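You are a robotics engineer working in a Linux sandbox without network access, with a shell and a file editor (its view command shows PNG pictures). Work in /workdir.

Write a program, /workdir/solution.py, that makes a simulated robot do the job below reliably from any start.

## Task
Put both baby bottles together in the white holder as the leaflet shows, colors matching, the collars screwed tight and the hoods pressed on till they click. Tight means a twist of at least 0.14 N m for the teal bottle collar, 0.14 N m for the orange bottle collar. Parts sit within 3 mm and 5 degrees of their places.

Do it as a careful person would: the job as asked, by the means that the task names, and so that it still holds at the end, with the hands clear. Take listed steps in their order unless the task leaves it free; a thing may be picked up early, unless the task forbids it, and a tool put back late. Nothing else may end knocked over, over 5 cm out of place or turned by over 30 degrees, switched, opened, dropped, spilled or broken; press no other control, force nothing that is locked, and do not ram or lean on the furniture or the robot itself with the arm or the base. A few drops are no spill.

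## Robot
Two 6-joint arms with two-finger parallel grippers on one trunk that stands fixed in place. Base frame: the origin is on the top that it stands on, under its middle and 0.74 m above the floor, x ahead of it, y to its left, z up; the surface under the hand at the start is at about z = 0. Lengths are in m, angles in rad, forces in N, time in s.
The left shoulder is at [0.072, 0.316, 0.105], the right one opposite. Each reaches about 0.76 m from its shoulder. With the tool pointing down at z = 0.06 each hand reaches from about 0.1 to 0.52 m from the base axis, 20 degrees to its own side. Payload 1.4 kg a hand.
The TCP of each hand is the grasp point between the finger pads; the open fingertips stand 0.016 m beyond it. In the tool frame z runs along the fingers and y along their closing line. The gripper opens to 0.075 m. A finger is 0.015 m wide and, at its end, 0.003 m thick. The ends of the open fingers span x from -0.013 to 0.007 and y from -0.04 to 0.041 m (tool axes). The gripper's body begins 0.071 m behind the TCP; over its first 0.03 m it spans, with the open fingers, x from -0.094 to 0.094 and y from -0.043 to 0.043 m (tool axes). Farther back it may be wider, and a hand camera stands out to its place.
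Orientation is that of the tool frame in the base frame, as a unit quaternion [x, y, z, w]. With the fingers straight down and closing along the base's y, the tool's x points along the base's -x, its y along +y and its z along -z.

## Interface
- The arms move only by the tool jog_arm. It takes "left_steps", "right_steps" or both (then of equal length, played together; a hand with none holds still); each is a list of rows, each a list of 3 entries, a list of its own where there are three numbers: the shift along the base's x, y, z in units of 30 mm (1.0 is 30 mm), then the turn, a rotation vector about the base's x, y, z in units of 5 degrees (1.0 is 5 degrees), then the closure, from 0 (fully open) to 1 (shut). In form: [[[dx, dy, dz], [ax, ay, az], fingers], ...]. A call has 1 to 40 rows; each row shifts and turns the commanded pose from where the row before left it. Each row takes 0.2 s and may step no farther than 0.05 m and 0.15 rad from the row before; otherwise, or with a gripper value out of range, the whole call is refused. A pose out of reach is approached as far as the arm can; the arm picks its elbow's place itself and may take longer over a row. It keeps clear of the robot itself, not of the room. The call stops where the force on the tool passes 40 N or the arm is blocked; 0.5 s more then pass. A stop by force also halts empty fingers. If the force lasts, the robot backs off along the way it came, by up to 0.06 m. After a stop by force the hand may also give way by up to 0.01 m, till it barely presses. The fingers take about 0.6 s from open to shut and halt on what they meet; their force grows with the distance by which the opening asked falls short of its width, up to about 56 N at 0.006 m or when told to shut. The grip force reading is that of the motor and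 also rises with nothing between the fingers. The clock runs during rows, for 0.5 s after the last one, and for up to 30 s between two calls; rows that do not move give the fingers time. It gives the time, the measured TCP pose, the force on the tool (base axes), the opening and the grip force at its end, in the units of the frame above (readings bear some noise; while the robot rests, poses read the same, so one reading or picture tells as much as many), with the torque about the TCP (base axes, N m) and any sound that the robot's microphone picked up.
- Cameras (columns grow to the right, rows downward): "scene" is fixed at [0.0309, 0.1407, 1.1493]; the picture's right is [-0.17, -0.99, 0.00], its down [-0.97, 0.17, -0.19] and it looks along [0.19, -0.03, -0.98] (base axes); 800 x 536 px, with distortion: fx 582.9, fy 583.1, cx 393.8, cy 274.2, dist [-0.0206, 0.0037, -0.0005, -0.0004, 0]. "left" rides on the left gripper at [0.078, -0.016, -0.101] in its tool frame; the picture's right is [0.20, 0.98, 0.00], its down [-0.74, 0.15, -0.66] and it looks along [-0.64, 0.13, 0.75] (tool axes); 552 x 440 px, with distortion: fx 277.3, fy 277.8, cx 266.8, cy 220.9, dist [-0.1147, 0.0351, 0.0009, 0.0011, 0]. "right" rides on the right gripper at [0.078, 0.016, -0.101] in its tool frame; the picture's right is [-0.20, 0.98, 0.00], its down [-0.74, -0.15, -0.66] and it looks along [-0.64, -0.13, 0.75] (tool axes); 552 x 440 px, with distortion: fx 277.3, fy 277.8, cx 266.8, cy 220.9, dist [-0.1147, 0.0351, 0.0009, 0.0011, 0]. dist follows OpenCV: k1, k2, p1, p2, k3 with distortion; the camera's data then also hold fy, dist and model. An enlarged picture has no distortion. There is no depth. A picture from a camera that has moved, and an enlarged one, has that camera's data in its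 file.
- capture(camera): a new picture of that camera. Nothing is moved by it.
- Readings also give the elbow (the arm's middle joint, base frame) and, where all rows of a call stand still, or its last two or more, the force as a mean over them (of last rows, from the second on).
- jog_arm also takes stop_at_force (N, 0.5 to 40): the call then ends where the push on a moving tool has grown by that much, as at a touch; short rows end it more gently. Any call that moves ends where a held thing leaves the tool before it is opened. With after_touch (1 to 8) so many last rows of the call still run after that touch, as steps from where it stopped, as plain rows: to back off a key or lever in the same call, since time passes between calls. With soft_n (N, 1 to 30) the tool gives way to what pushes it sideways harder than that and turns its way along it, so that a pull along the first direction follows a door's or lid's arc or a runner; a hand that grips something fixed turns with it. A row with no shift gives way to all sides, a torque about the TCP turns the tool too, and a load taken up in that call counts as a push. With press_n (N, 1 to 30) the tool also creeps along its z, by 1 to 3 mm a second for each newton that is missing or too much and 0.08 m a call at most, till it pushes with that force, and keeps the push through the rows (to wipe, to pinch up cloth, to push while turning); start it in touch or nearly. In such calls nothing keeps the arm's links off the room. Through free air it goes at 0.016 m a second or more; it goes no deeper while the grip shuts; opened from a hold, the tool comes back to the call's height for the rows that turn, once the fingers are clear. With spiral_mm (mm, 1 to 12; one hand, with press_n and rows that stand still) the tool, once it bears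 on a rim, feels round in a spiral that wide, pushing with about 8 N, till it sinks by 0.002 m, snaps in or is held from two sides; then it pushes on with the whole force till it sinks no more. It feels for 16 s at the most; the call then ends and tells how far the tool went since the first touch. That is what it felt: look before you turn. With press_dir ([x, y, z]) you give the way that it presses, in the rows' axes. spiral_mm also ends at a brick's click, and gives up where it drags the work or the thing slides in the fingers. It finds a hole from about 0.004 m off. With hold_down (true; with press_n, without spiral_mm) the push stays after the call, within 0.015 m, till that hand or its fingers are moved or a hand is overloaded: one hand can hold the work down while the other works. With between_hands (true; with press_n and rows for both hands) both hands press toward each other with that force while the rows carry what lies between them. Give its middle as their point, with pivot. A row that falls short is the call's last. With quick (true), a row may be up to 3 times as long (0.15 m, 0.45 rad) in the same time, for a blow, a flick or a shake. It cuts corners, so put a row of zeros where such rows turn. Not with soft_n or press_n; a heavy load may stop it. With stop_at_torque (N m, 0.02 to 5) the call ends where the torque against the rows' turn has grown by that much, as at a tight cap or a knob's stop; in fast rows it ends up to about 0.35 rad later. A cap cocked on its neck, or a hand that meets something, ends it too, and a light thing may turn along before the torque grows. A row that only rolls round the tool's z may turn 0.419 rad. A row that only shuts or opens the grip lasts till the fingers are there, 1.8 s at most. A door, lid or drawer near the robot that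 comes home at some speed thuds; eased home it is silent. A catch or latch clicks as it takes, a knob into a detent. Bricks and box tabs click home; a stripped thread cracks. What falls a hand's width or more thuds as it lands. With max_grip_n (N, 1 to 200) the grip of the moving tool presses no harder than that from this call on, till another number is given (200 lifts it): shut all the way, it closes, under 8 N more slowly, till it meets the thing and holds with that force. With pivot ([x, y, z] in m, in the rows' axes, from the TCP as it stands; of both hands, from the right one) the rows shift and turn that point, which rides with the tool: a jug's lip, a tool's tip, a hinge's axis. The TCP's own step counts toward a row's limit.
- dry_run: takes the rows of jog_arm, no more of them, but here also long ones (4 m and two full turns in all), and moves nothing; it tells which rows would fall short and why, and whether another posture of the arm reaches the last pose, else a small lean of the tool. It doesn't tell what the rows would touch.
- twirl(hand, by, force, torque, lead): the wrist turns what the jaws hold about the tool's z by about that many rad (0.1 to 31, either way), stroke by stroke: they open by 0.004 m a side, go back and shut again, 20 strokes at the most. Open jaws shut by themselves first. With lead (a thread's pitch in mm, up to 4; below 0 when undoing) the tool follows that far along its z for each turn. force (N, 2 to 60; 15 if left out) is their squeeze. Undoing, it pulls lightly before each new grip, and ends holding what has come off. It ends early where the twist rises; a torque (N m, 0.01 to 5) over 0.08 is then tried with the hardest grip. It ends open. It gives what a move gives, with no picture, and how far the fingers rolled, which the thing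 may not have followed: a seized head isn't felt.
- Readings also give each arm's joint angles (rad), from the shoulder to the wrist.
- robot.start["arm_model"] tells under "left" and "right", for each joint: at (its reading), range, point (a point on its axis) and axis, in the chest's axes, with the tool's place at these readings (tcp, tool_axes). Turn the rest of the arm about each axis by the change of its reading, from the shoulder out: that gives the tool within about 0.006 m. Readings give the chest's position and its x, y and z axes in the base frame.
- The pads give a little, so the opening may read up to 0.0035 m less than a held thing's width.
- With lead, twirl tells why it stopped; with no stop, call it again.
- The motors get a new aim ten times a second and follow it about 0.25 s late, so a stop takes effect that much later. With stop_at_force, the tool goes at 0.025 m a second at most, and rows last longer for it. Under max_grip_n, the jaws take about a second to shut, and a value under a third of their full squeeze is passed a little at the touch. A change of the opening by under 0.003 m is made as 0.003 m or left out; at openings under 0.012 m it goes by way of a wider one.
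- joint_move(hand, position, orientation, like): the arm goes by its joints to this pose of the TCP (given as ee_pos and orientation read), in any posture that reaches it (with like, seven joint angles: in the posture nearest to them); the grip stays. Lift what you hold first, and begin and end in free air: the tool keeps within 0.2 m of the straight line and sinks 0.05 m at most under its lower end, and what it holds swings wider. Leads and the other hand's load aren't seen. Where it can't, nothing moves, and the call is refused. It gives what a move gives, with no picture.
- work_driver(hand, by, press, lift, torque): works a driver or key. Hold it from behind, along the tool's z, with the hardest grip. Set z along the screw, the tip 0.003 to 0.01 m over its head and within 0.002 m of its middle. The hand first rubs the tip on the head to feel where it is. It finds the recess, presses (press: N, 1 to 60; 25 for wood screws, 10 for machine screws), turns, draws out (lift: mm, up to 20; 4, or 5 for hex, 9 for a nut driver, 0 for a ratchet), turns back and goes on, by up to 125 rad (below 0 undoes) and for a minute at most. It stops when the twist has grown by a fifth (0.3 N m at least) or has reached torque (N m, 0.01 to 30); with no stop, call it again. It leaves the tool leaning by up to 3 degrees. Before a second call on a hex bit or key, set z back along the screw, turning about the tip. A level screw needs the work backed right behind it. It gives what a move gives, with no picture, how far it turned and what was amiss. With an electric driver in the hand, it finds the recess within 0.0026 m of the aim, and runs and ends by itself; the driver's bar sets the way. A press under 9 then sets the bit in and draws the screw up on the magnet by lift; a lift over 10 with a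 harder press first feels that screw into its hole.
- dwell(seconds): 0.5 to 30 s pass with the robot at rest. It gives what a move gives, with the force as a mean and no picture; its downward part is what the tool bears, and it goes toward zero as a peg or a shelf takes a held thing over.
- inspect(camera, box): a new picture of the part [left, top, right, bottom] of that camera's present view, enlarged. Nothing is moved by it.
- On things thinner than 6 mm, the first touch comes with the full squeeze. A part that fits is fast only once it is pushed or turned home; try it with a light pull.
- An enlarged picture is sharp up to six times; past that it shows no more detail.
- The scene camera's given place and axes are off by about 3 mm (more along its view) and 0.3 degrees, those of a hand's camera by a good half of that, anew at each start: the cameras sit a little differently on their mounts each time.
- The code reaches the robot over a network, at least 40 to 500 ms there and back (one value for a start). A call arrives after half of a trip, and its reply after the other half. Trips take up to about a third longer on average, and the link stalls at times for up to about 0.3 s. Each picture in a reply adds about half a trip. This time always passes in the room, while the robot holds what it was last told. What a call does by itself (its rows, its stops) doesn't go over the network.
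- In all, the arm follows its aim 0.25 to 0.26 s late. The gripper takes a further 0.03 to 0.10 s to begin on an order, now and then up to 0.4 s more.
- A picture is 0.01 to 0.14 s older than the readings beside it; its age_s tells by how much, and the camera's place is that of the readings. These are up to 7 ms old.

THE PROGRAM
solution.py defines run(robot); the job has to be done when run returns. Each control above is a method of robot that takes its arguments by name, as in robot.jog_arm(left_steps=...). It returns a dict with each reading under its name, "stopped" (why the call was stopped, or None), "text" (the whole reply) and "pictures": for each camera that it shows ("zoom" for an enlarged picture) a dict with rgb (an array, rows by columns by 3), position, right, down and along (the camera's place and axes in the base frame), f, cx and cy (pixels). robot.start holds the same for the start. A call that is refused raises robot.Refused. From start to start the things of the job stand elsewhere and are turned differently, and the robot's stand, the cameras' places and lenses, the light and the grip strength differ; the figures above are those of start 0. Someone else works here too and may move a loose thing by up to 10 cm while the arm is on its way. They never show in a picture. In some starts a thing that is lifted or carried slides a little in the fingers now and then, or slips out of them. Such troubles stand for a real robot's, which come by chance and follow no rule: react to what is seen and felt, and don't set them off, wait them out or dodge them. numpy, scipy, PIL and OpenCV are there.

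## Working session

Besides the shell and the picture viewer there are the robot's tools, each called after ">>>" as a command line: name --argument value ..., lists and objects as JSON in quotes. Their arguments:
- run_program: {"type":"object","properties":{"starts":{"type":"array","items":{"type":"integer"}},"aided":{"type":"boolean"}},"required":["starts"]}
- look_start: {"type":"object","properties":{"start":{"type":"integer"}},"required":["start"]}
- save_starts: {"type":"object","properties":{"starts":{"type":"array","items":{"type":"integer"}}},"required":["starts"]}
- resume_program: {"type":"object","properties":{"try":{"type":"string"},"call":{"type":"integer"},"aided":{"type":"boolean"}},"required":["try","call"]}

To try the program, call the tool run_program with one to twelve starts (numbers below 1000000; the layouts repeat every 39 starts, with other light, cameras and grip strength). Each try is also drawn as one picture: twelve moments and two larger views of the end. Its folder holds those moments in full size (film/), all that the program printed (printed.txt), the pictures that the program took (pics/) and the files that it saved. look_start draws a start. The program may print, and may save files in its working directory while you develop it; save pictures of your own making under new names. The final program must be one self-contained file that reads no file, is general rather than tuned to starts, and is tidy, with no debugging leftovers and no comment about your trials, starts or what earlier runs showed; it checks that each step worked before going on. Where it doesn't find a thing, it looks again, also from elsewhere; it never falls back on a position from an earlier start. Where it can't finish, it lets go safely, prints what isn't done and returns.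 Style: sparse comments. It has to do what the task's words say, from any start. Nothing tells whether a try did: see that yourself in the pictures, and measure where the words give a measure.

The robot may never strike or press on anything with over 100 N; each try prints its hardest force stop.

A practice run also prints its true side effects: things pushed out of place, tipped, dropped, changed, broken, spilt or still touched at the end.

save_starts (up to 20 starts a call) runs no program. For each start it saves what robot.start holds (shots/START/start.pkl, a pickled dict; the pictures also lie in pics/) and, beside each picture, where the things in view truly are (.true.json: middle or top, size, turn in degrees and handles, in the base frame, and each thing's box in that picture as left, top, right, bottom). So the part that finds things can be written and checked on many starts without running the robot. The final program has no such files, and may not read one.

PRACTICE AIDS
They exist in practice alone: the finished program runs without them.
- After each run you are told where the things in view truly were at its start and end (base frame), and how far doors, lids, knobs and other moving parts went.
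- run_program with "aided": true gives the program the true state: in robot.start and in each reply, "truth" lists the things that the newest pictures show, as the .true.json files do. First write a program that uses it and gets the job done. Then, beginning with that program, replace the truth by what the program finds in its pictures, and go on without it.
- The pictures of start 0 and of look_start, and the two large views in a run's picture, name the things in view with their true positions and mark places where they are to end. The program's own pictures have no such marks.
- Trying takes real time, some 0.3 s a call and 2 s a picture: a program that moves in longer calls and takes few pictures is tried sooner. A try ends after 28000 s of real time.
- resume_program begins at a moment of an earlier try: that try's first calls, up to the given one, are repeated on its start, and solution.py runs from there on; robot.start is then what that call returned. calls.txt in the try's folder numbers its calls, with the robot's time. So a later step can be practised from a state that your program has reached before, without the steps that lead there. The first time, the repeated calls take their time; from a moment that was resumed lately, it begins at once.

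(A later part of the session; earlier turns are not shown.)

```bash
cd /workdir && cat src/rig.py
```

```text
class Trouble(Exception):
    """A step did not work out."""


def blend(A, B, t):
    t = np.asarray(t, float)[:, None]
    return pose(rot(t * rotvec(B[:3, :3] @ A[:3, :3].T)) @ A[:3, :3], A[:3, 3] + t * (B[:3, 3] - A[:3, 3]))


def steps(poses):
    return np.diff(poses[:, :3, 3], axis=0), rotvec(poses[1:, :3, :3] @ np.swapaxes(poses[:-1, :3, :3], 1, 2))


class Rig:
    """The robot with what is known of the room: moves in true coordinates, and looks."""

    def __init__(self, robot):
        self.robot, self.now, self.rng = robot, robot.start, np.random.default_rng(0)
        self.arms = {side: Arm(side) for side in ('left', 'right')}
        self.lens = {name: View(robot.start['pictures'][name]) for name in ('left', 'right', 'scene')}
        mounts = {side: inv(self.reading(arm)) @ self.lens[side].T for side, arm in self.arms.items()}
        self.cal = Calibration(self.arms, dict(mounts, scene=self.lens['scene'].T))
        self.stacks = [Stack('orange', ORANGE, 'short', Holder.HOLE, 90), Stack('teal', TEAL, 'tall', -Holder.HOLE, 140)]
        self.parts = [part for stack in self.stacks for part in stack.parts]
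        self.others, self.heard, self.holder_found, self.moving = [], '', False, True

    def call(self, control, **arguments):
        reply = getattr(self.robot, control)(**arguments)
        self.now, self.heard = {**self.now, **reply}, self.heard + str(reply.get('heard', ''))
        for side, arm in self.arms.items():
            arm.opening = self.now[side + '_opening']
        return reply

    def reading(self, arm):
        return pose(Rot.from_quat(self.now[arm.side + '_orientation']).as_matrix(), self.now[arm.side + '_ee_pos'])

    def joints(self, arm, T=None):
        T = self.reading(arm) if T is None else T
        return arm.kin.ik(T[:3, :3], T[:3, 3])[0]

    def tool(self, arm):
        return arm.true(self.joints(arm))

    def partner(self, arm):
        return self.arms['left' if arm.side == 'right' else 'right']

    def where(self, part):
        return part.T if part.hand is None else self.tool(part.hand) @ part.T

    def held(self, arm):
        return next((part for part in self.parts if part.hand is arm), None)

    def missing(self):
        return [part for part in self.parts if part.T is None]

    def holder_block(self):
        return Block(lifted(self.cal.holder(), 0.016), [0.102, 0.05, 0.016])

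    def blocks(self, skip=()):
        out = self.others + [self.holder_block()] * self.holder_found
        return out + [b for p in self.parts if p.T is not None and p.hand is None and p not in skip for b in p.blocks()]

    def load(self, arm):
        if part := self.held(arm):
            return np.c_[carry(part.T, part.balls()[:, :3]), part.balls()[:, 3]]

    def room(self, arm, floor=0.0):
        """Clearance of the arm's postures; parts that have not been found may stand anywhere."""
        other, floor = self.partner(arm), max([floor] + [part.shape.height for part in self.missing()])
        blocks, load, balls = self.blocks(), self.load(arm), other.balls(self.joints(other), load=self.load(other))
        return lambda Q: clearance(arm, Q, blocks, balls, None, load, floor=floor)

    def jog(self, arm, shifts, turns, **options):
        rows = [[(s / 0.03).tolist(), (np.degrees(t) / 5).tolist(), arm.closure] for s, t in zip(shifts, turns)]
        for i in range(0, len(rows), 40):
            self.moving = True
            if stopped := self.call('jog_arm', **{arm.side + '_steps': rows[i:i + 40]}, **options)['stopped']:
                if 'left the tool' in stopped and self.held(arm):
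                    self.dropped(self.held(arm))
                return stopped

    def dropped(self, part):
        part.lose(self.where(part))
        raise Trouble(f'the {part.name} slipped out')

    def follow(self, arm, Q, speed=1.0, **options):
        """Run through finely spaced joint readings, easing in and out; gives the reason of a stop."""
        shifts, turns = steps(arm.kin.fk(Q))
        size = np.maximum(np.linalg.norm(shifts, axis=1) / 0.04, np.linalg.norm(turns, axis=1) / 0.12) / speed
        along = np.r_[0, np.cumsum(size + 1e-9)]
        n = int(along[-1]) + 1 + 2 * (along[-1] > 1)
        pace = np.r_[0, np.cumsum(np.minimum(np.minimum(np.arange(n), np.arange(n)[::-1]) + 1, 3))]
        Q = np.stack([np.interp(pace / pace[-1] * along[-1], along, q) for q in Q.T], 1)
        shifts, turns = steps(arm.kin.fk(Q))
        if max(np.linalg.norm(shifts, axis=1).max() / 0.049, np.linalg.norm(turns, axis=1).max() / 0.148) > 1:
            return self.follow(arm, Q, speed * 0.85, **options)
        return self.jog(arm, shifts, turns, **options)

    def glide(self, arm, poses, speed=0.4, **options):
        """Take the tool from where it is through true poses."""
        Q, margin = arm.solve(poses)
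        if margin.min() < -0.15 or np.abs(np.diff(Q, axis=0)).max(initial=0) > 0.6:
            raise Trouble('the way is out of reach')
        return self.follow(arm, np.vstack([self.joints(arm), Q[1:]]), speed, **options)

    def line(self, arm, T, speed=0.4, **options):
        return self.glide(arm, blend(self.tool(arm), T, np.linspace(0, 1, 16)), speed, **options)

    def settle(self, arm, T, within=0.0006):
        for _ in range(3):
            far, turned = gap(self.tool(arm), T)
            if far < within and turned < 0.01:
                return
            self.line(arm, T)

    def lower(self, arm, T):
        """Go down to T by short moves; false, with the push taken back, where something holds the tool up."""
        start = self.tool(arm)
        aims = blend(start, T, np.linspace(0, 1, int(gap(start, T)[0] / 0.008) + 2))
        lag = 0.0
        for aim in aims[1:]:
            self.line(arm, lifted(aim, lag), 0.2)
            lag = self.tool(arm)[2, 3] - aim[2, 3]
            if lag > 0.005:
                self.line(arm, lifted(self.tool(arm), lag))
                return False
        return True

    def travel(self, arm, goal, margin=0.025, speed=1.0, floor=0.0):
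        for _ in range(3):
            if np.abs(self.joints(arm) - goal).max() < 0.01:
                return
            path = find_route(arm, self.joints(arm), goal, self.room(arm, floor), self.rng, margin)
            if path is None:
                raise Trouble('no free way')
            Q = np.vstack([between(a, b, 0.01) for a, b in zip(path, path[1:])])
            if stopped := self.follow(arm, Q, speed):
                raise Trouble(f'stopped on the way ({stopped})')
            if np.linalg.norm((self.joints(arm) - goal) * LEVER) < 0.015:
                return
        raise Trouble('the arm does not get there')

    def fingers(self, arm, opening, force=200):
        arm.closure = float(np.clip(1 - opening / 0.075, 0, 1))
        self.jog(arm, np.zeros((1, 3)), np.zeros((1, 3)), max_grip_n=force)

    def frame(self, camera, points, margin):
        """The part of the camera's picture that shows the points."""
        arm, lens = self.arms.get(camera), self.lens[camera]
        C = carry(inv(self.cal.camera(camera, arm and self.joints(arm))), points)
        C = C[C[:, 2] > 0.03]
        if len(C):
            uv, pad = lens.distort(lens.pixel(C)), margin * lens.f / C[:, 2:]
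            lo, hi = np.maximum((uv - pad).min(0), 0), np.minimum((uv + pad).max(0), [lens.w, lens.h])
            return [*map(int, lo), *map(int, hi)] if (hi - lo).min() > 20 else None

    def picture(self, camera, box=None):
        """A picture, or its enlarged part, with the camera's calibrated pose."""
        if self.moving:
            self.call('dwell', seconds=0.6)
            self.moving = False
        arm = self.arms.get(camera)
        if box:
            view = View(self.call('inspect', camera=camera, box=box)['pictures']['zoom'])
        else:
            view = View(self.call('capture', camera=camera)['pictures'][camera])
        view.name, view.q = camera, arm and self.joints(arm, view.T @ inv(self.cal.mounts[camera]))
        view.T = self.cal.camera(camera, view.q)
        return view

    def hidden(self, camera, eye, target=None, q=None):
        """A test for points that the arms or other things hide from the eye."""
        centres, radii = [], []
        for side, arm in self.arms.items():
            C, r = arm.balls(q if side == camera and q is not None else self.joints(arm))
            keep = slice(-len(STALK) if side == camera else None)
            centres, radii = centres + [C[keep] - eye], radii + [r[keep]]
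        C, r = np.vstack(centres), np.concatenate(radii)
        solids = [(p.shape, inv(self.where(p))) for p in self.parts if p.T is not None and not (target and p in target.members)]
        if self.holder_found and target is not None:
            solids.append((Holder(), inv(self.cal.holder())))

        def test(P):
            d = P - eye
            t = np.clip(d @ C.T / np.sum(d * d, 1)[:, None], 0, 1)
            out = (np.linalg.norm(t[..., None] * d[:, None] - C, axis=-1) < r).any(1)
            for shape, back in solids:
                out |= shape.hides(carry(back, eye), carry(back, P), 0.985, 0.0005)
            return out
        return test

    def fit(self, view, shape, T, cov, target=None):
        return Fit(view, shape, T, cov, self.hidden(view.name, view.T[:3, 3], target), self.rng)

    def see_holder(self, view):
        """Refine the calibration; false if the holder is not there, None if too little of its place is in view."""
        fit = self.fit(view, Holder(), *self.cal.prior(view.name, view.q))
        good = fit.quality > 0.6 + max(0.3 - fit.seen, 0) and fit.seen > 0.1 and self.cal.update(view.name, view.q, fit.T, fit.info)
        view.T = self.cal.camera(view.name, view.q)
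        return bool(good) if good or fit.seen > 0.3 else None

    def see(self, view, body, wide=None):
        """Refine the pose of a part or stack, in the wide covariance if that suits the picture better; tells as see_holder does."""
        if body.hand is None:
            frame, doubt = np.eye(4), 2 * self.cal.doubt(view.name, view.q)
        else:
            frame, doubt = body.hand.true(view.q), spread(0.5, 0.5, 0.5, 0.15, 0.15, 0.15)
        T = inv(view.T) @ frame @ body.T
        fit = self.fit(view, body.looks(), T, body.cov + seen_from(T, doubt), body)
        if wide is not None and fit.quality < 0.85:
            other = self.fit(view, body.looks(), T, wide + seen_from(T, doubt), body)
            fit = other if other.quality > fit.quality + 0.1 and other.seen > 0.7 * fit.seen else fit
        if fit.quality < 0.4 or fit.seen < 0.2:
            return False if fit.seen > 0.3 else None
        ray, squeezed = unit(inv(T)[:3, 3] - body.level * UP), body.soft and body.hand is not None
        noise = spread(0.4, 0.4, 0.4, *[2.5 if squeezed else 0.7 if body.hand is None else 1.3] * 3)
        noise[:3, :3] += np.outer(ray, ray) * (0.003 if squeezed else 0.001) ** 2
        T, body.cov = fit.tempered(seen_from(standing(-body.level * UP), noise))
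        body.T = T = inv(frame) @ view.T @ T
        if body.hand is None:
            body.rest(T)
            body.cov = seen_from(inv(T) @ body.T, body.cov)
        return True

    def close_up(self, camera, bodies, margin=0.012):
        return self.picture(camera, self.frame(camera, np.vstack([carry(self.where(b), b.outline()) for b in bodies]), margin))

    def look_at_holder(self, camera, margin=0.012):
        return self.see_holder(self.picture(camera, self.frame(camera, self.holder_corners(), margin)))

    def holder_corners(self):
        return carry(self.cal.holder(), [[x, y, Holder.TOP] for x in (-0.1, 0.1) for y in (-0.05, 0.05)])

    def viewpoints(self, arm, points, near, far, target=None, floor=0.0):
        """Free postures from which the hand's camera sees the points, and the camera's places."""
        n, u = 2500, self.rng.uniform
        middle = points.mean(0)
        heading = np.arctan2(*(middle - arm.kin.base)[1::-1]) + u(-1.9, 1.9, n)
        aim = unit([-0.4, 0.1 * -arm.kin.s, 0.9])
        R = tool_axes(heading, u(-0.3, 0.8, n))
        aims = unit(aim + u([-0.05, -0.25, 0], [0.15, 0.25, 0], (n, 3)))
        R = R @ rot(u(-0.5, 0.5, (n, 1)) * aim)
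        eyes = middle - u(near, far, (n, 1)) * np.einsum('nij,nj->ni', R, aims)
        Q, free = arm.solve(pose(R, eyes - R @ self.cal.mounts[arm.side][:3, 3]))
        Q, eyes = Q[free > 0.08][:400], eyes[free > 0.08][:400]
        clear = np.flatnonzero(self.room(arm, floor)(Q) > 0.025)[:80] if len(Q) else []
        clear = [i for i in clear if self.hidden(arm.side, eyes[i], target, Q[i])(points).mean() < 0.3]
        return Q[clear], eyes[clear]

    def calibrate(self, arm, views=6):
        """Look at the holder from well spread postures, above all parts, to learn the arm's true geometry."""
        points, floor = carry(self.cal.holder(), Holder().edges(UP)[::6, :3]), max(p.shape.height for p in self.parts)
        Q, used, good = self.viewpoints(arm, points, 0.24, 0.42, floor=floor)[0], [], 0
        while len(Q) > len(used) and good < views and len(used) < good + 4:
            novelty = np.min([np.linalg.norm((Q - q) * [1, 1, 1, 1, 1, 0.5], axis=1) for q in used or [self.joints(arm)]], 0)
            used.append(Q[np.argmax(novelty if used else -novelty)])
            self.travel(arm, used[-1], 0.03, floor=floor)
            good += self.look_at_holder(arm.side, 0.012 if good else 0.045)
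        return good >= 3
```

```bash
cd /workdir && cat src/scout.py src/plan.py
```

```text
HOME = np.array([-0.7, -0.5, 1.5, 1.2, 1.57, 0])


def overlap(a, b):
    a, b = a.astype(np.float32), b.astype(np.float32)
    return cv2.intersectConvexConvex(a, b)[0] > 0.4 * min(cv2.contourArea(a), cv2.contourArea(b))


class Sighting:
    """A pose that a chart suggests for a part; odd attitudes, long moves and places found empty count against it."""

    def __init__(self, chart, part, share, length, seen, T, usual):
        clear, middle = part.kind == 'bottle', carry(T, part.level * UP)
        refuted = sum(np.linalg.norm(middle - p) < 0.015 and T[:3, 2] @ z > 0.9 for p, z in part.refuted)
        odd = (not usual) + (part.last is not None and np.linalg.norm((middle - part.last)[:2]) > 0.16)
        self.name, self.T, self.hull = part.name, T, chart.hull(carry(T, part.outline()))
        self.worth = length * (share - (0.33 if clear else 0.5)) * 0.5 ** odd * 0.25 ** refuted
        self.sure = share > (0.53 if clear else 0.74) + 0.08 * odd + 0.3 * max(0.85 - seen, 0) and not refuted


class Scout(Rig):
    """Finds the holder, the parts and what stands in the way."""
    # Tint, width of its patch, reach and step of the search in mm, and headings tried.
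    FURNITURE = {'leaflet': (LEAFLET, WHITE, 250, 140, 7, range(-30, 31, 5)), 'holder': (Holder(), WHITE, 110, 50, 4, range(0, 360, 8)),
                 'stand': (STAND, GREEN, 100, 90, 4, range(0, 180, 4))}

    def __init__(self, robot):
        super().__init__(robot)
        self.places, self.shares, self.pegs, self.clutter, self.guesses = {}, {}, [], [], []
        self.calibrated, self.table = False, None

    def park(self, arm, swing=HOME[0]):
        self.travel(arm, np.r_[swing, HOME[1:]])

    def rise(self):
        """Lift both hands from the shoulder, clear of whatever stands on the table."""
        for arm in self.arms.values():
            q = self.joints(arm)
            high = q - [0, 0.45, 0, 0, 0, 0]
            if stopped := self.follow(arm, np.vstack([between(q, high, 0.01), between(high, HOME, 0.01)])):
                raise Trouble(f'stopped on the way ({stopped})')

    def chart(self, camera, boxes, chart=None):
        balls = [np.c_[self.arms[side].balls(self.joints(self.arms[side]))][:-len(STALK) if side == camera else None]
                 + [0, 0, 0, 0.003 if side == camera else 0.015] for side in self.arms]
        mast = np.c_[np.linspace([0, 0, 0.05], [-0.2, 0, 0.55], 20), np.full(20, 0.04)]
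        for box in boxes:
            view = self.picture(camera, box)
            chart = chart or Chart(view.T[:3, 3])
            chart.add(view, np.vstack(balls + [mast]))
        return chart

    def read_furniture(self, chart):
        for name, (shape, tint, size, reach, step, turns) in self.FURNITURE.items():
            if self.shares.get(name, 0) < 0.78:
                for share, _, _, T in chart.match(shape, tint, np.eye(4), size, reach, step, np.radians(turns), self.rng, 3)[:1]:
                    if share > self.shares.get(name, 0.55):
                        self.shares[name], self.places[name] = share, placed(*T[:2, 3], np.arctan2(T[1, 0], T[0, 0]))
                        if name == 'holder':
                            self.move_holder(self.places[name])
                        if name == 'stand':
                            self.pegs = [carry(T, [[0.045 * end, 0, 0], [0.1 * end, 0, 0]]) for end in (-1, 1)]
            if name == 'leaflet' and name in self.places:
                chart.cover(chart.hull(carry(self.places[name], np.vstack([LEAFLET.corners, [[0.193, y, 0] for y in (-0.21, 0.21)]]))), 3)
        around = np.mgrid[-8:9:4, -8:9:4, 25:46:20].reshape(3, -1).T / 1000
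        self.pegs = [pair for pair in self.pegs if not any(chart.plain(p + around) for p in pair)]
        if self.holder_found:
            chart.cover(chart.hull(np.vstack([self.holder_corners(), self.holder_corners() * [1, 1, 0]])), 2)

    def move_holder(self, T):
        change = T @ inv(self.cal.holder())
        self.cal.loosen(6, T)
        self.holder_found = True
        for stack in self.stacks:
            if stack.members:
                stack.rest(change @ stack.T)

    def vacant(self, part, T):
        """Whether the part could be at T without reaching into the robot, the holder or another part."""
        blocks = FIXTURES + [b for p in self.parts if p.T is not None and p.hand is None for b in p.blocks()]
        return all(b.distance(carry(T, part.balls()[:, :3])).min() > -0.002 for b in blocks + [self.holder_block()])

    def sightings(self, chart):
        """The sightings of the missing parts that explain most without one covering another, and the rest."""
        wanted, seen = [part.name for part in self.missing()], []
        for part in {part.name: part for part in self.missing()}.values():
            size, reach = {'vent': (25, 54), 'bottle': (56, 45)}.get(part.kind, (2000 * part.shape.radius, 18))
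            for k, rest in enumerate(part.attitudes()):
                for found in chart.match(part.shape, part.tint, rest, size, reach, 3, np.radians(range(0, 360, 15)), self.rng):
                    seen += [Sighting(chart, part, *found, k == 0)] * self.vacant(part, found[-1])
        seen, best = [s for s in seen if s.worth > 0], []
        for _ in range(60):
            chosen = []
            for s in sorted(seen, key=lambda s: -s.worth * self.rng.uniform(0.3, 1)):
                if sum(c.name == s.name for c in chosen) < wanted.count(s.name) and not any(overlap(s.hull, c.hull) for c in chosen):
                    chosen.append(s)
            best = max(best, chosen, key=lambda some: sum(s.worth for s in some))
        return best, [s for s in seen if not any(overlap(s.hull, c.hull) for c in best)]

    def adopt(self, sighting):
        for part in [part for part in self.missing() if part.name == sighting.name][:1]:
            if self.vacant(part, sighting.T):
                part.rest(sighting.T)
                part.cov = loose(part.T, 4, 1, 4, 0.5)

    def read(self, chart, overhead=False):
        """Take from a chart what is still missing."""
        chart.colour()
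        self.read_furniture(chart)
        large = chart.clutter(90)
        solids = [carry(part.T, part.outline()) for part in self.parts if part.T is not None] + [b.corners() for b in FIXTURES[2:]]
        for outline in large + tuple(map(chart.hull, solids)):
            chart.cover(outline, 3)
        if self.calibrated:
            chosen, rest = self.sightings(chart)
            for sighting in chosen:
                chart.cover(sighting.hull, 10)
                self.adopt(sighting) if sighting.sure else rest.append(sighting)
            self.guesses += rest
        if overhead:
            self.clutter = []
            if 'stand' in self.places:
                chart.cover(chart.hull(carry(self.places['stand'], np.vstack([STAND.corners, STAND.corners + 0.04 * UP]))), 8)
            for outline in large + chart.clutter(14):
                (x, y), size, angle = cv2.minAreaRect(1000 * chart.at_height(outline[:, 0], 0)[:, :2].astype(np.float32))
                half = np.r_[np.array(size) / 2000, min(min(size) / 700, 0.2)]
                self.clutter.append(Block(placed(x / 1000, y / 1000, np.radians(angle)), half))
        self.furnish()

    def furnish(self):
        """List the obstacles, less those guessed at where a part or the robot turned out to be."""
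        solid = [carry(p.T, p.balls()[:, :3]) for p in self.parts if p.T is not None and p.hand is None]
        solid = np.vstack(solid + [b.T[:3, 3] + [0, y, 0] for b in FIXTURES for y in (-0.08, 0, 0.08)])
        guessed = self.clutter + [post(*p[:2], 0.012, 0.047) for pair in self.pegs for p in pair]
        self.others = [b for b in guessed if b.distance(solid).min() > 0]
        if 'stand' in self.places:
            self.others.append(Block(self.places['stand'], [0.135, 0.034, 0.006]))
        if 'leaflet' in self.places:
            self.others += [Block(self.places['leaflet'] @ pose(rot([0, 0.492, 0]), [0.0705, 0, 0.1325]), [0.004, 0.213, 0.152]),
                            Block(self.places['leaflet'] @ standing([0.14, 0, 0.06]), [0.055, 0.21, 0.06])]

    def overview(self):
        """Chart the table from the scene camera, swinging the arms aside for as long as something is missing."""
        lens, chart = self.lens['scene'], None
        tiles = [[int(v) for v in np.array([x, y, x + 0.53, y + 0.53]) * ([lens.w, lens.h] * 2)] for x in (0, 0.47) for y in (0, 0.47)]
        for swing in (HOME[0], -2.0, 0.5):
            for arm in self.arms.values():
                self.park(arm, swing)
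            chart = self.chart('scene', tiles, chart)
            if swing != HOME[0] or not self.calibrated:
                self.read(chart, True)
                if not (self.calibrated and self.missing()) and min(self.shares.get(name, 0) for name in self.FURNITURE) > 0.7:
                    break
        for arm in self.arms.values():
            self.park(arm)
        self.table = chart

    def peer(self, spot):
        """Chart the table round a spot with a hand's camera, from as steeply above as it gets."""
        points = spot + np.mgrid[-1:2, -1:2, 0:1].reshape(3, -1).T * 0.06
        arm = self.arms['left' if spot[1] > 0 else 'right']
        Q, eyes = self.viewpoints(arm, points, 0.3, 0.55)
        if len(Q):
            self.park(self.partner(arm))
            self.travel(arm, Q[np.argmax(unit(eyes - spot)[:, 2] + self.rng.uniform(0, 0.15, len(Q)))])
            self.read(self.chart(arm.side, [self.frame(arm.side, points, 0.13)]))

    def comb(self, done):
        """Peer at doubtful sightings first, then where missing parts last were, then where the scene camera saw least."""
        spots = np.mgrid[0.08:0.6:0.22, -0.77:0.8:0.22, 0:1].reshape(3, -1).T
        around = self.table.project(spots[:, None] + np.mgrid[-5:6, -5:6, 0:1].reshape(3, -1).T * 0.022)
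        unseen = 1 - sample(self.table.known.astype(np.float32), around).mean(1)
        spots = [spots[i] for i in np.argsort(np.abs(spots[:, 1]) - unseen) if self.table.on_table(spots[i])]
        visited = []
        while not done():
            wanted = [part.name for part in self.missing()]
            hints = [s.T[:3, 3] for s in sorted(self.guesses, key=lambda s: -s.worth) if s.name in wanted][:4]
            hints += [part.last for part in self.missing() if part.last is not None]
            fresh = [p * [1, 1, 0] for p in hints + spots if all(np.linalg.norm((p - q)[:2]) > 0.04 for q in visited)]
            if not fresh:
                return
            visited.append(fresh[0])
            self.peer(fresh[0])

    def find_holder(self):
        self.overview()
        self.comb(lambda: 'holder' in self.shares)
        if 'holder' not in self.shares or not self.look_at_holder('scene', 0.03) and self.shares['holder'] < 0.7:
            self.shares.pop('holder', None)
            raise Trouble('the holder is not to be seen')

    def survey(self):
        """Find the holder, calibrate the arms on it, and find all parts whose place is not known."""
        self.guesses = []
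        for arm in self.arms.values():
            self.park(arm)
        self.cal.loosen(2)
        if not self.holder_found or not self.look_at_holder('scene', 0.03) and not any(stack.members for stack in self.stacks):
            self.shares.pop('holder', None)
            self.find_holder()
        if not self.calibrated:
            for arm in self.arms.values():
                learnt = self.calibrate(arm)
                self.park(arm)
                if not learnt:
                    raise Trouble(f'the {arm.side} camera does not find the holder')
            self.calibrated, self.shares = True, {'holder': 1.0}
        self.check_table()
        if self.missing():
            self.overview()
            self.comb(lambda: not self.missing())
            for sighting in sorted(self.guesses, key=lambda s: -s.worth):
                self.adopt(sighting)
            self.furnish()

    def check_table(self):
        """Forget the loose parts that the scene camera shows to be gone; true if there are none."""
        parts = [p for p in self.parts if p.T is not None and p.hand is None and not p.seated]
        view = self.close_up('scene', parts, 0.03) if parts else None
        fits = [self.fit(view, p.shape, inv(view.T) @ p.T, loose(p.T, 4, 2, 3, 0.5), p) for p in parts]
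        gone = [p for p, fit in zip(parts, fits) if fit.quality < 0.3 and fit.seen > 0.8]
        for part in gone:
            part.lose(self.where(part))
        return not gone


HEADINGS = np.radians(np.arange(0, 360, 10))
SPINS = placed(0, 0, HEADINGS)


class Seat:
    """Where a part is to go, how high above that it is lined up, and what it goes onto."""

    def __init__(self, T, rise, under=()):
        self.T, self.rise, self.under = T, rise, list(under)


class Plan:
    """A hold on a part, an arm, the tool's lean from the part's axis and, if the part has to be set down on the way, where."""

    def __init__(self, score, hold=None, arm=None, lean=0.0, relay=None):
        self.score, self.hold, self.arm, self.lean, self.relay = score, hold, arm, lean, relay


class Planner(Scout):
    """Chooses grips. Scores below zero mean no way, those of one and more a comfortable way."""

    def ease(self, arm, T, rise, blocks, opening):
        """Scores of tool poses T (..., 4, 4) that are reached from straight above."""
        Q, free = arm.solve(np.stack([lifted(T.reshape(-1, 4, 4), z) for z in np.linspace(0, rise, 4)], 1))
        free = np.where(np.abs(np.diff(Q, axis=1)).max((1, 2)) < 1.0, free.min(1), -1)
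        score = np.full(len(free), -1.0)
        if (ok := (free > 0.04) & (T[..., 2, 2].ravel() < 0.1)).any():
            clear = clearance(arm, Q[ok].reshape(-1, 6), blocks, None, opening, None, 3).reshape(-1, 4).min(1)
            score[ok] = np.where(clear > 0.001, np.minimum(clear / 0.012, 1) * np.minimum(free[ok] / 0.25, 1) ** 0.5
                                 + 0.1 * np.minimum(free[ok], 0.6) + 2 * np.minimum(clear, 0.03), -1)
        return score.reshape(T.shape[:-2])

    def ways_to_take(self, arm, part, T, lean, coarse=False):
        """Scores and tool poses for gripping the part as it rests at T (..., 4, 4), each turned alike from the vertical."""
        first = T.reshape(-1, 4, 4)[0]
        rolls = np.array([0]) if coarse else np.arange(-5, 6) * 0.15
        upright = abs(first[2, 2]) > 0.8
        tools = T[..., None, :, :] @ part.grasp(HEADINGS[::4 if coarse else 1] if upright else np.pi * (lean < 0) + rolls, lean)
        score = self.ease(arm, tools, part.headroom(first), self.blocks([part]), part.span)
        for bad in part.failed:
            score[np.abs((tools - bad) * [1, 1, 1, 12]).max((-1, -2)) < 0.3] *= 0.1
        return score * (1 if upright else 1 - 0.6 * np.abs(rolls)), tools

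    def ways_to_put(self, arm, part, seat, grip):
        """Scores and part poses for seating the part with the tool at grip in its frame."""
        poses = seat.T @ SPINS
        rise = max(seat.rise, part.headroom(seat.T))
        return self.ease(arm, poses @ grip, rise, self.blocks([part, *seat.under]), part.span), poses

    def grips(self, part, hold, score, leans):
        part.use(hold)
        found = [Plan(score(arm, lean), hold, arm, lean) for arm in self.arms.values() for lean in np.radians(leans)]
        return sorted((g for g in found if g.score > 0), key=lambda g: -g.score)

    def plan(self, part, seat):
        take = lambda arm, lean: self.ways_to_take(arm, part, part.T, lean)[0].max()
        put = lambda arm, lean: self.ways_to_put(arm, part, seat, part.grasp(0.0, lean))[0].max() * (
            1 - (0.35 * max(lean - 0.4, 0) if part.kind == 'bottle' else 0.1 * abs(lean - 0.6)))
        leans = np.arange(-60, 91, 10) if part.T[2, 2] > 0.8 else np.arange(-140, 141, 10)
        takes, puts = self.grips(part, part.holds[0], take, leans), self.grips(part, part.holds[0], put, np.arange(0, 91, 10))
        plans = [Plan(0)] + [Plan(min(a.score, b.score) + 0.1 * (a.score + b.score), a.hold, a.arm, a.lean)
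                             for a in takes for b in puts if (a.arm, a.lean) == (b.arm, b.lean)]
        for hold in part.holds:
            if max(p.score for p in plans) < (0.7 if hold is part.holds[0] else 0.4) and puts:
                plans += self.relays(part, self.grips(part, hold, take, leans), puts)
        part.use(part.holds[0])
        return max(plans, key=lambda p: p.score)

    def free_spots(self, part, R):
        """Poses on the table, well clear of all else, for the part turned about the vertical from R."""
        spots = self.rng.uniform([0.12, -0.5, 0], [0.45, 0.5, 2 * np.pi], (600, 3))
        T = placed(*spots.T) @ part.on_table(R)
        P = part.balls()[:, :3] @ np.swapaxes(T[:, :3, :3], 1, 2) + T[:, None, :3, 3]
        clear = np.min([b.distance(P).min(1) for b in self.blocks([part]) + FIXTURES], 0)
        return T[(clear > 0.03) & self.table.bare(P).all(1)][:120]

    def relays(self, part, takes, puts):
        """Plans that set the part down where a better grip can be had."""
        plans = []

        def there(g):
            part.use(g.hold)
            return np.minimum(g.score, self.ways_to_take(g.arm, part, T, g.lean, True)[0].max(1))

        for R in [np.eye(3)] * (part.kind != 'vent') + [part.T[:3, :3]] * bool(part.T[2, 2] < 0.8):
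            T, upright = self.free_spots(part, R), R[2, 2] > 0.8
            if len(T) == 0 or not takes:
                continue
            second = np.max([there(g) for g in puts if (0.3 < g.lean < 0.75 if upright else g.lean > 0.8)] or [-np.ones(len(T))], 0)
            far = np.linalg.norm(T[:, :3, 3] - self.cal.holder()[:3, 3], axis=1)
            for g in takes[:10]:
                score = np.minimum(there(g), second) * (0.65 if g.hold is part.holds[0] else 0.5) * (1 - 0.1 * far)
                plans.append(Plan(score.max(), g.hold, g.arm, g.lean, T[np.argmax(score)]))
        return plans

    def circling(self, arm, part, T, lean, skip):
        """Joint readings of grips all round the part at T, and which of them are free."""
        Q, free = arm.solve(T @ part.grasp(np.radians(np.arange(0, 360, 5)), lean))
        free = free > 0.06
        if free.any():
            free[free] = clearance(arm, Q[free], self.blocks(skip), None, 0.075) > 0.005
        return Q, free

    def sweep(self, stack, collar, T):
        """Arm, lean and falling headings of the best stroke round the collar."""
        options = []
        for arm in self.arms.values():
            for lean in np.radians([0, 5, 10, 15, 20, 30, 40]):
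                Q, free = self.circling(arm, collar, T, lean, stack.members)
                linked = np.tile(free & np.roll(free, -1) & (np.abs(np.roll(Q, -1, 0) - Q).max(1) < 0.25), 2)
                length, first = max((np.argmin(linked[i:i + len(Q)]), i) for i in range(len(Q)))
                spare = max(length - 32, 0) // 2
                headings = np.radians(5 * (first + np.arange(length - spare, spare - 1, -1)))
                options.append((min(length, 26) * (1 - abs(lean - 0.2)), arm, lean, headings))
        score, *best = max(options, key=lambda o: o[0])
        if score < 2:
            raise Trouble(f'no room to turn the {collar.name}')
        return best

    def stiffest(self, stack, hood):
        """Arm, lean and heading of the grip that loads the soft wrist least when it pushes the hood down."""
        options = []
        for arm in self.arms.values():
            for lean in np.radians(np.arange(0, 45, 5)):
                Q, free = self.circling(arm, hood, hood.T, lean, stack.members)
                strain = np.linalg.norm(arm.levers(Q)[:, 3:], axis=1) + 0.1 * np.maximum(0.2 - arm.freedom(Q), 0)
                options += [(strain[i], arm, lean, np.radians(5 * i)) for i in np.flatnonzero(free)]
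        if not options:
            raise Trouble(f'no room to press the {hood.name}')
        return min(options, key=lambda o: o[0])[1:]
```

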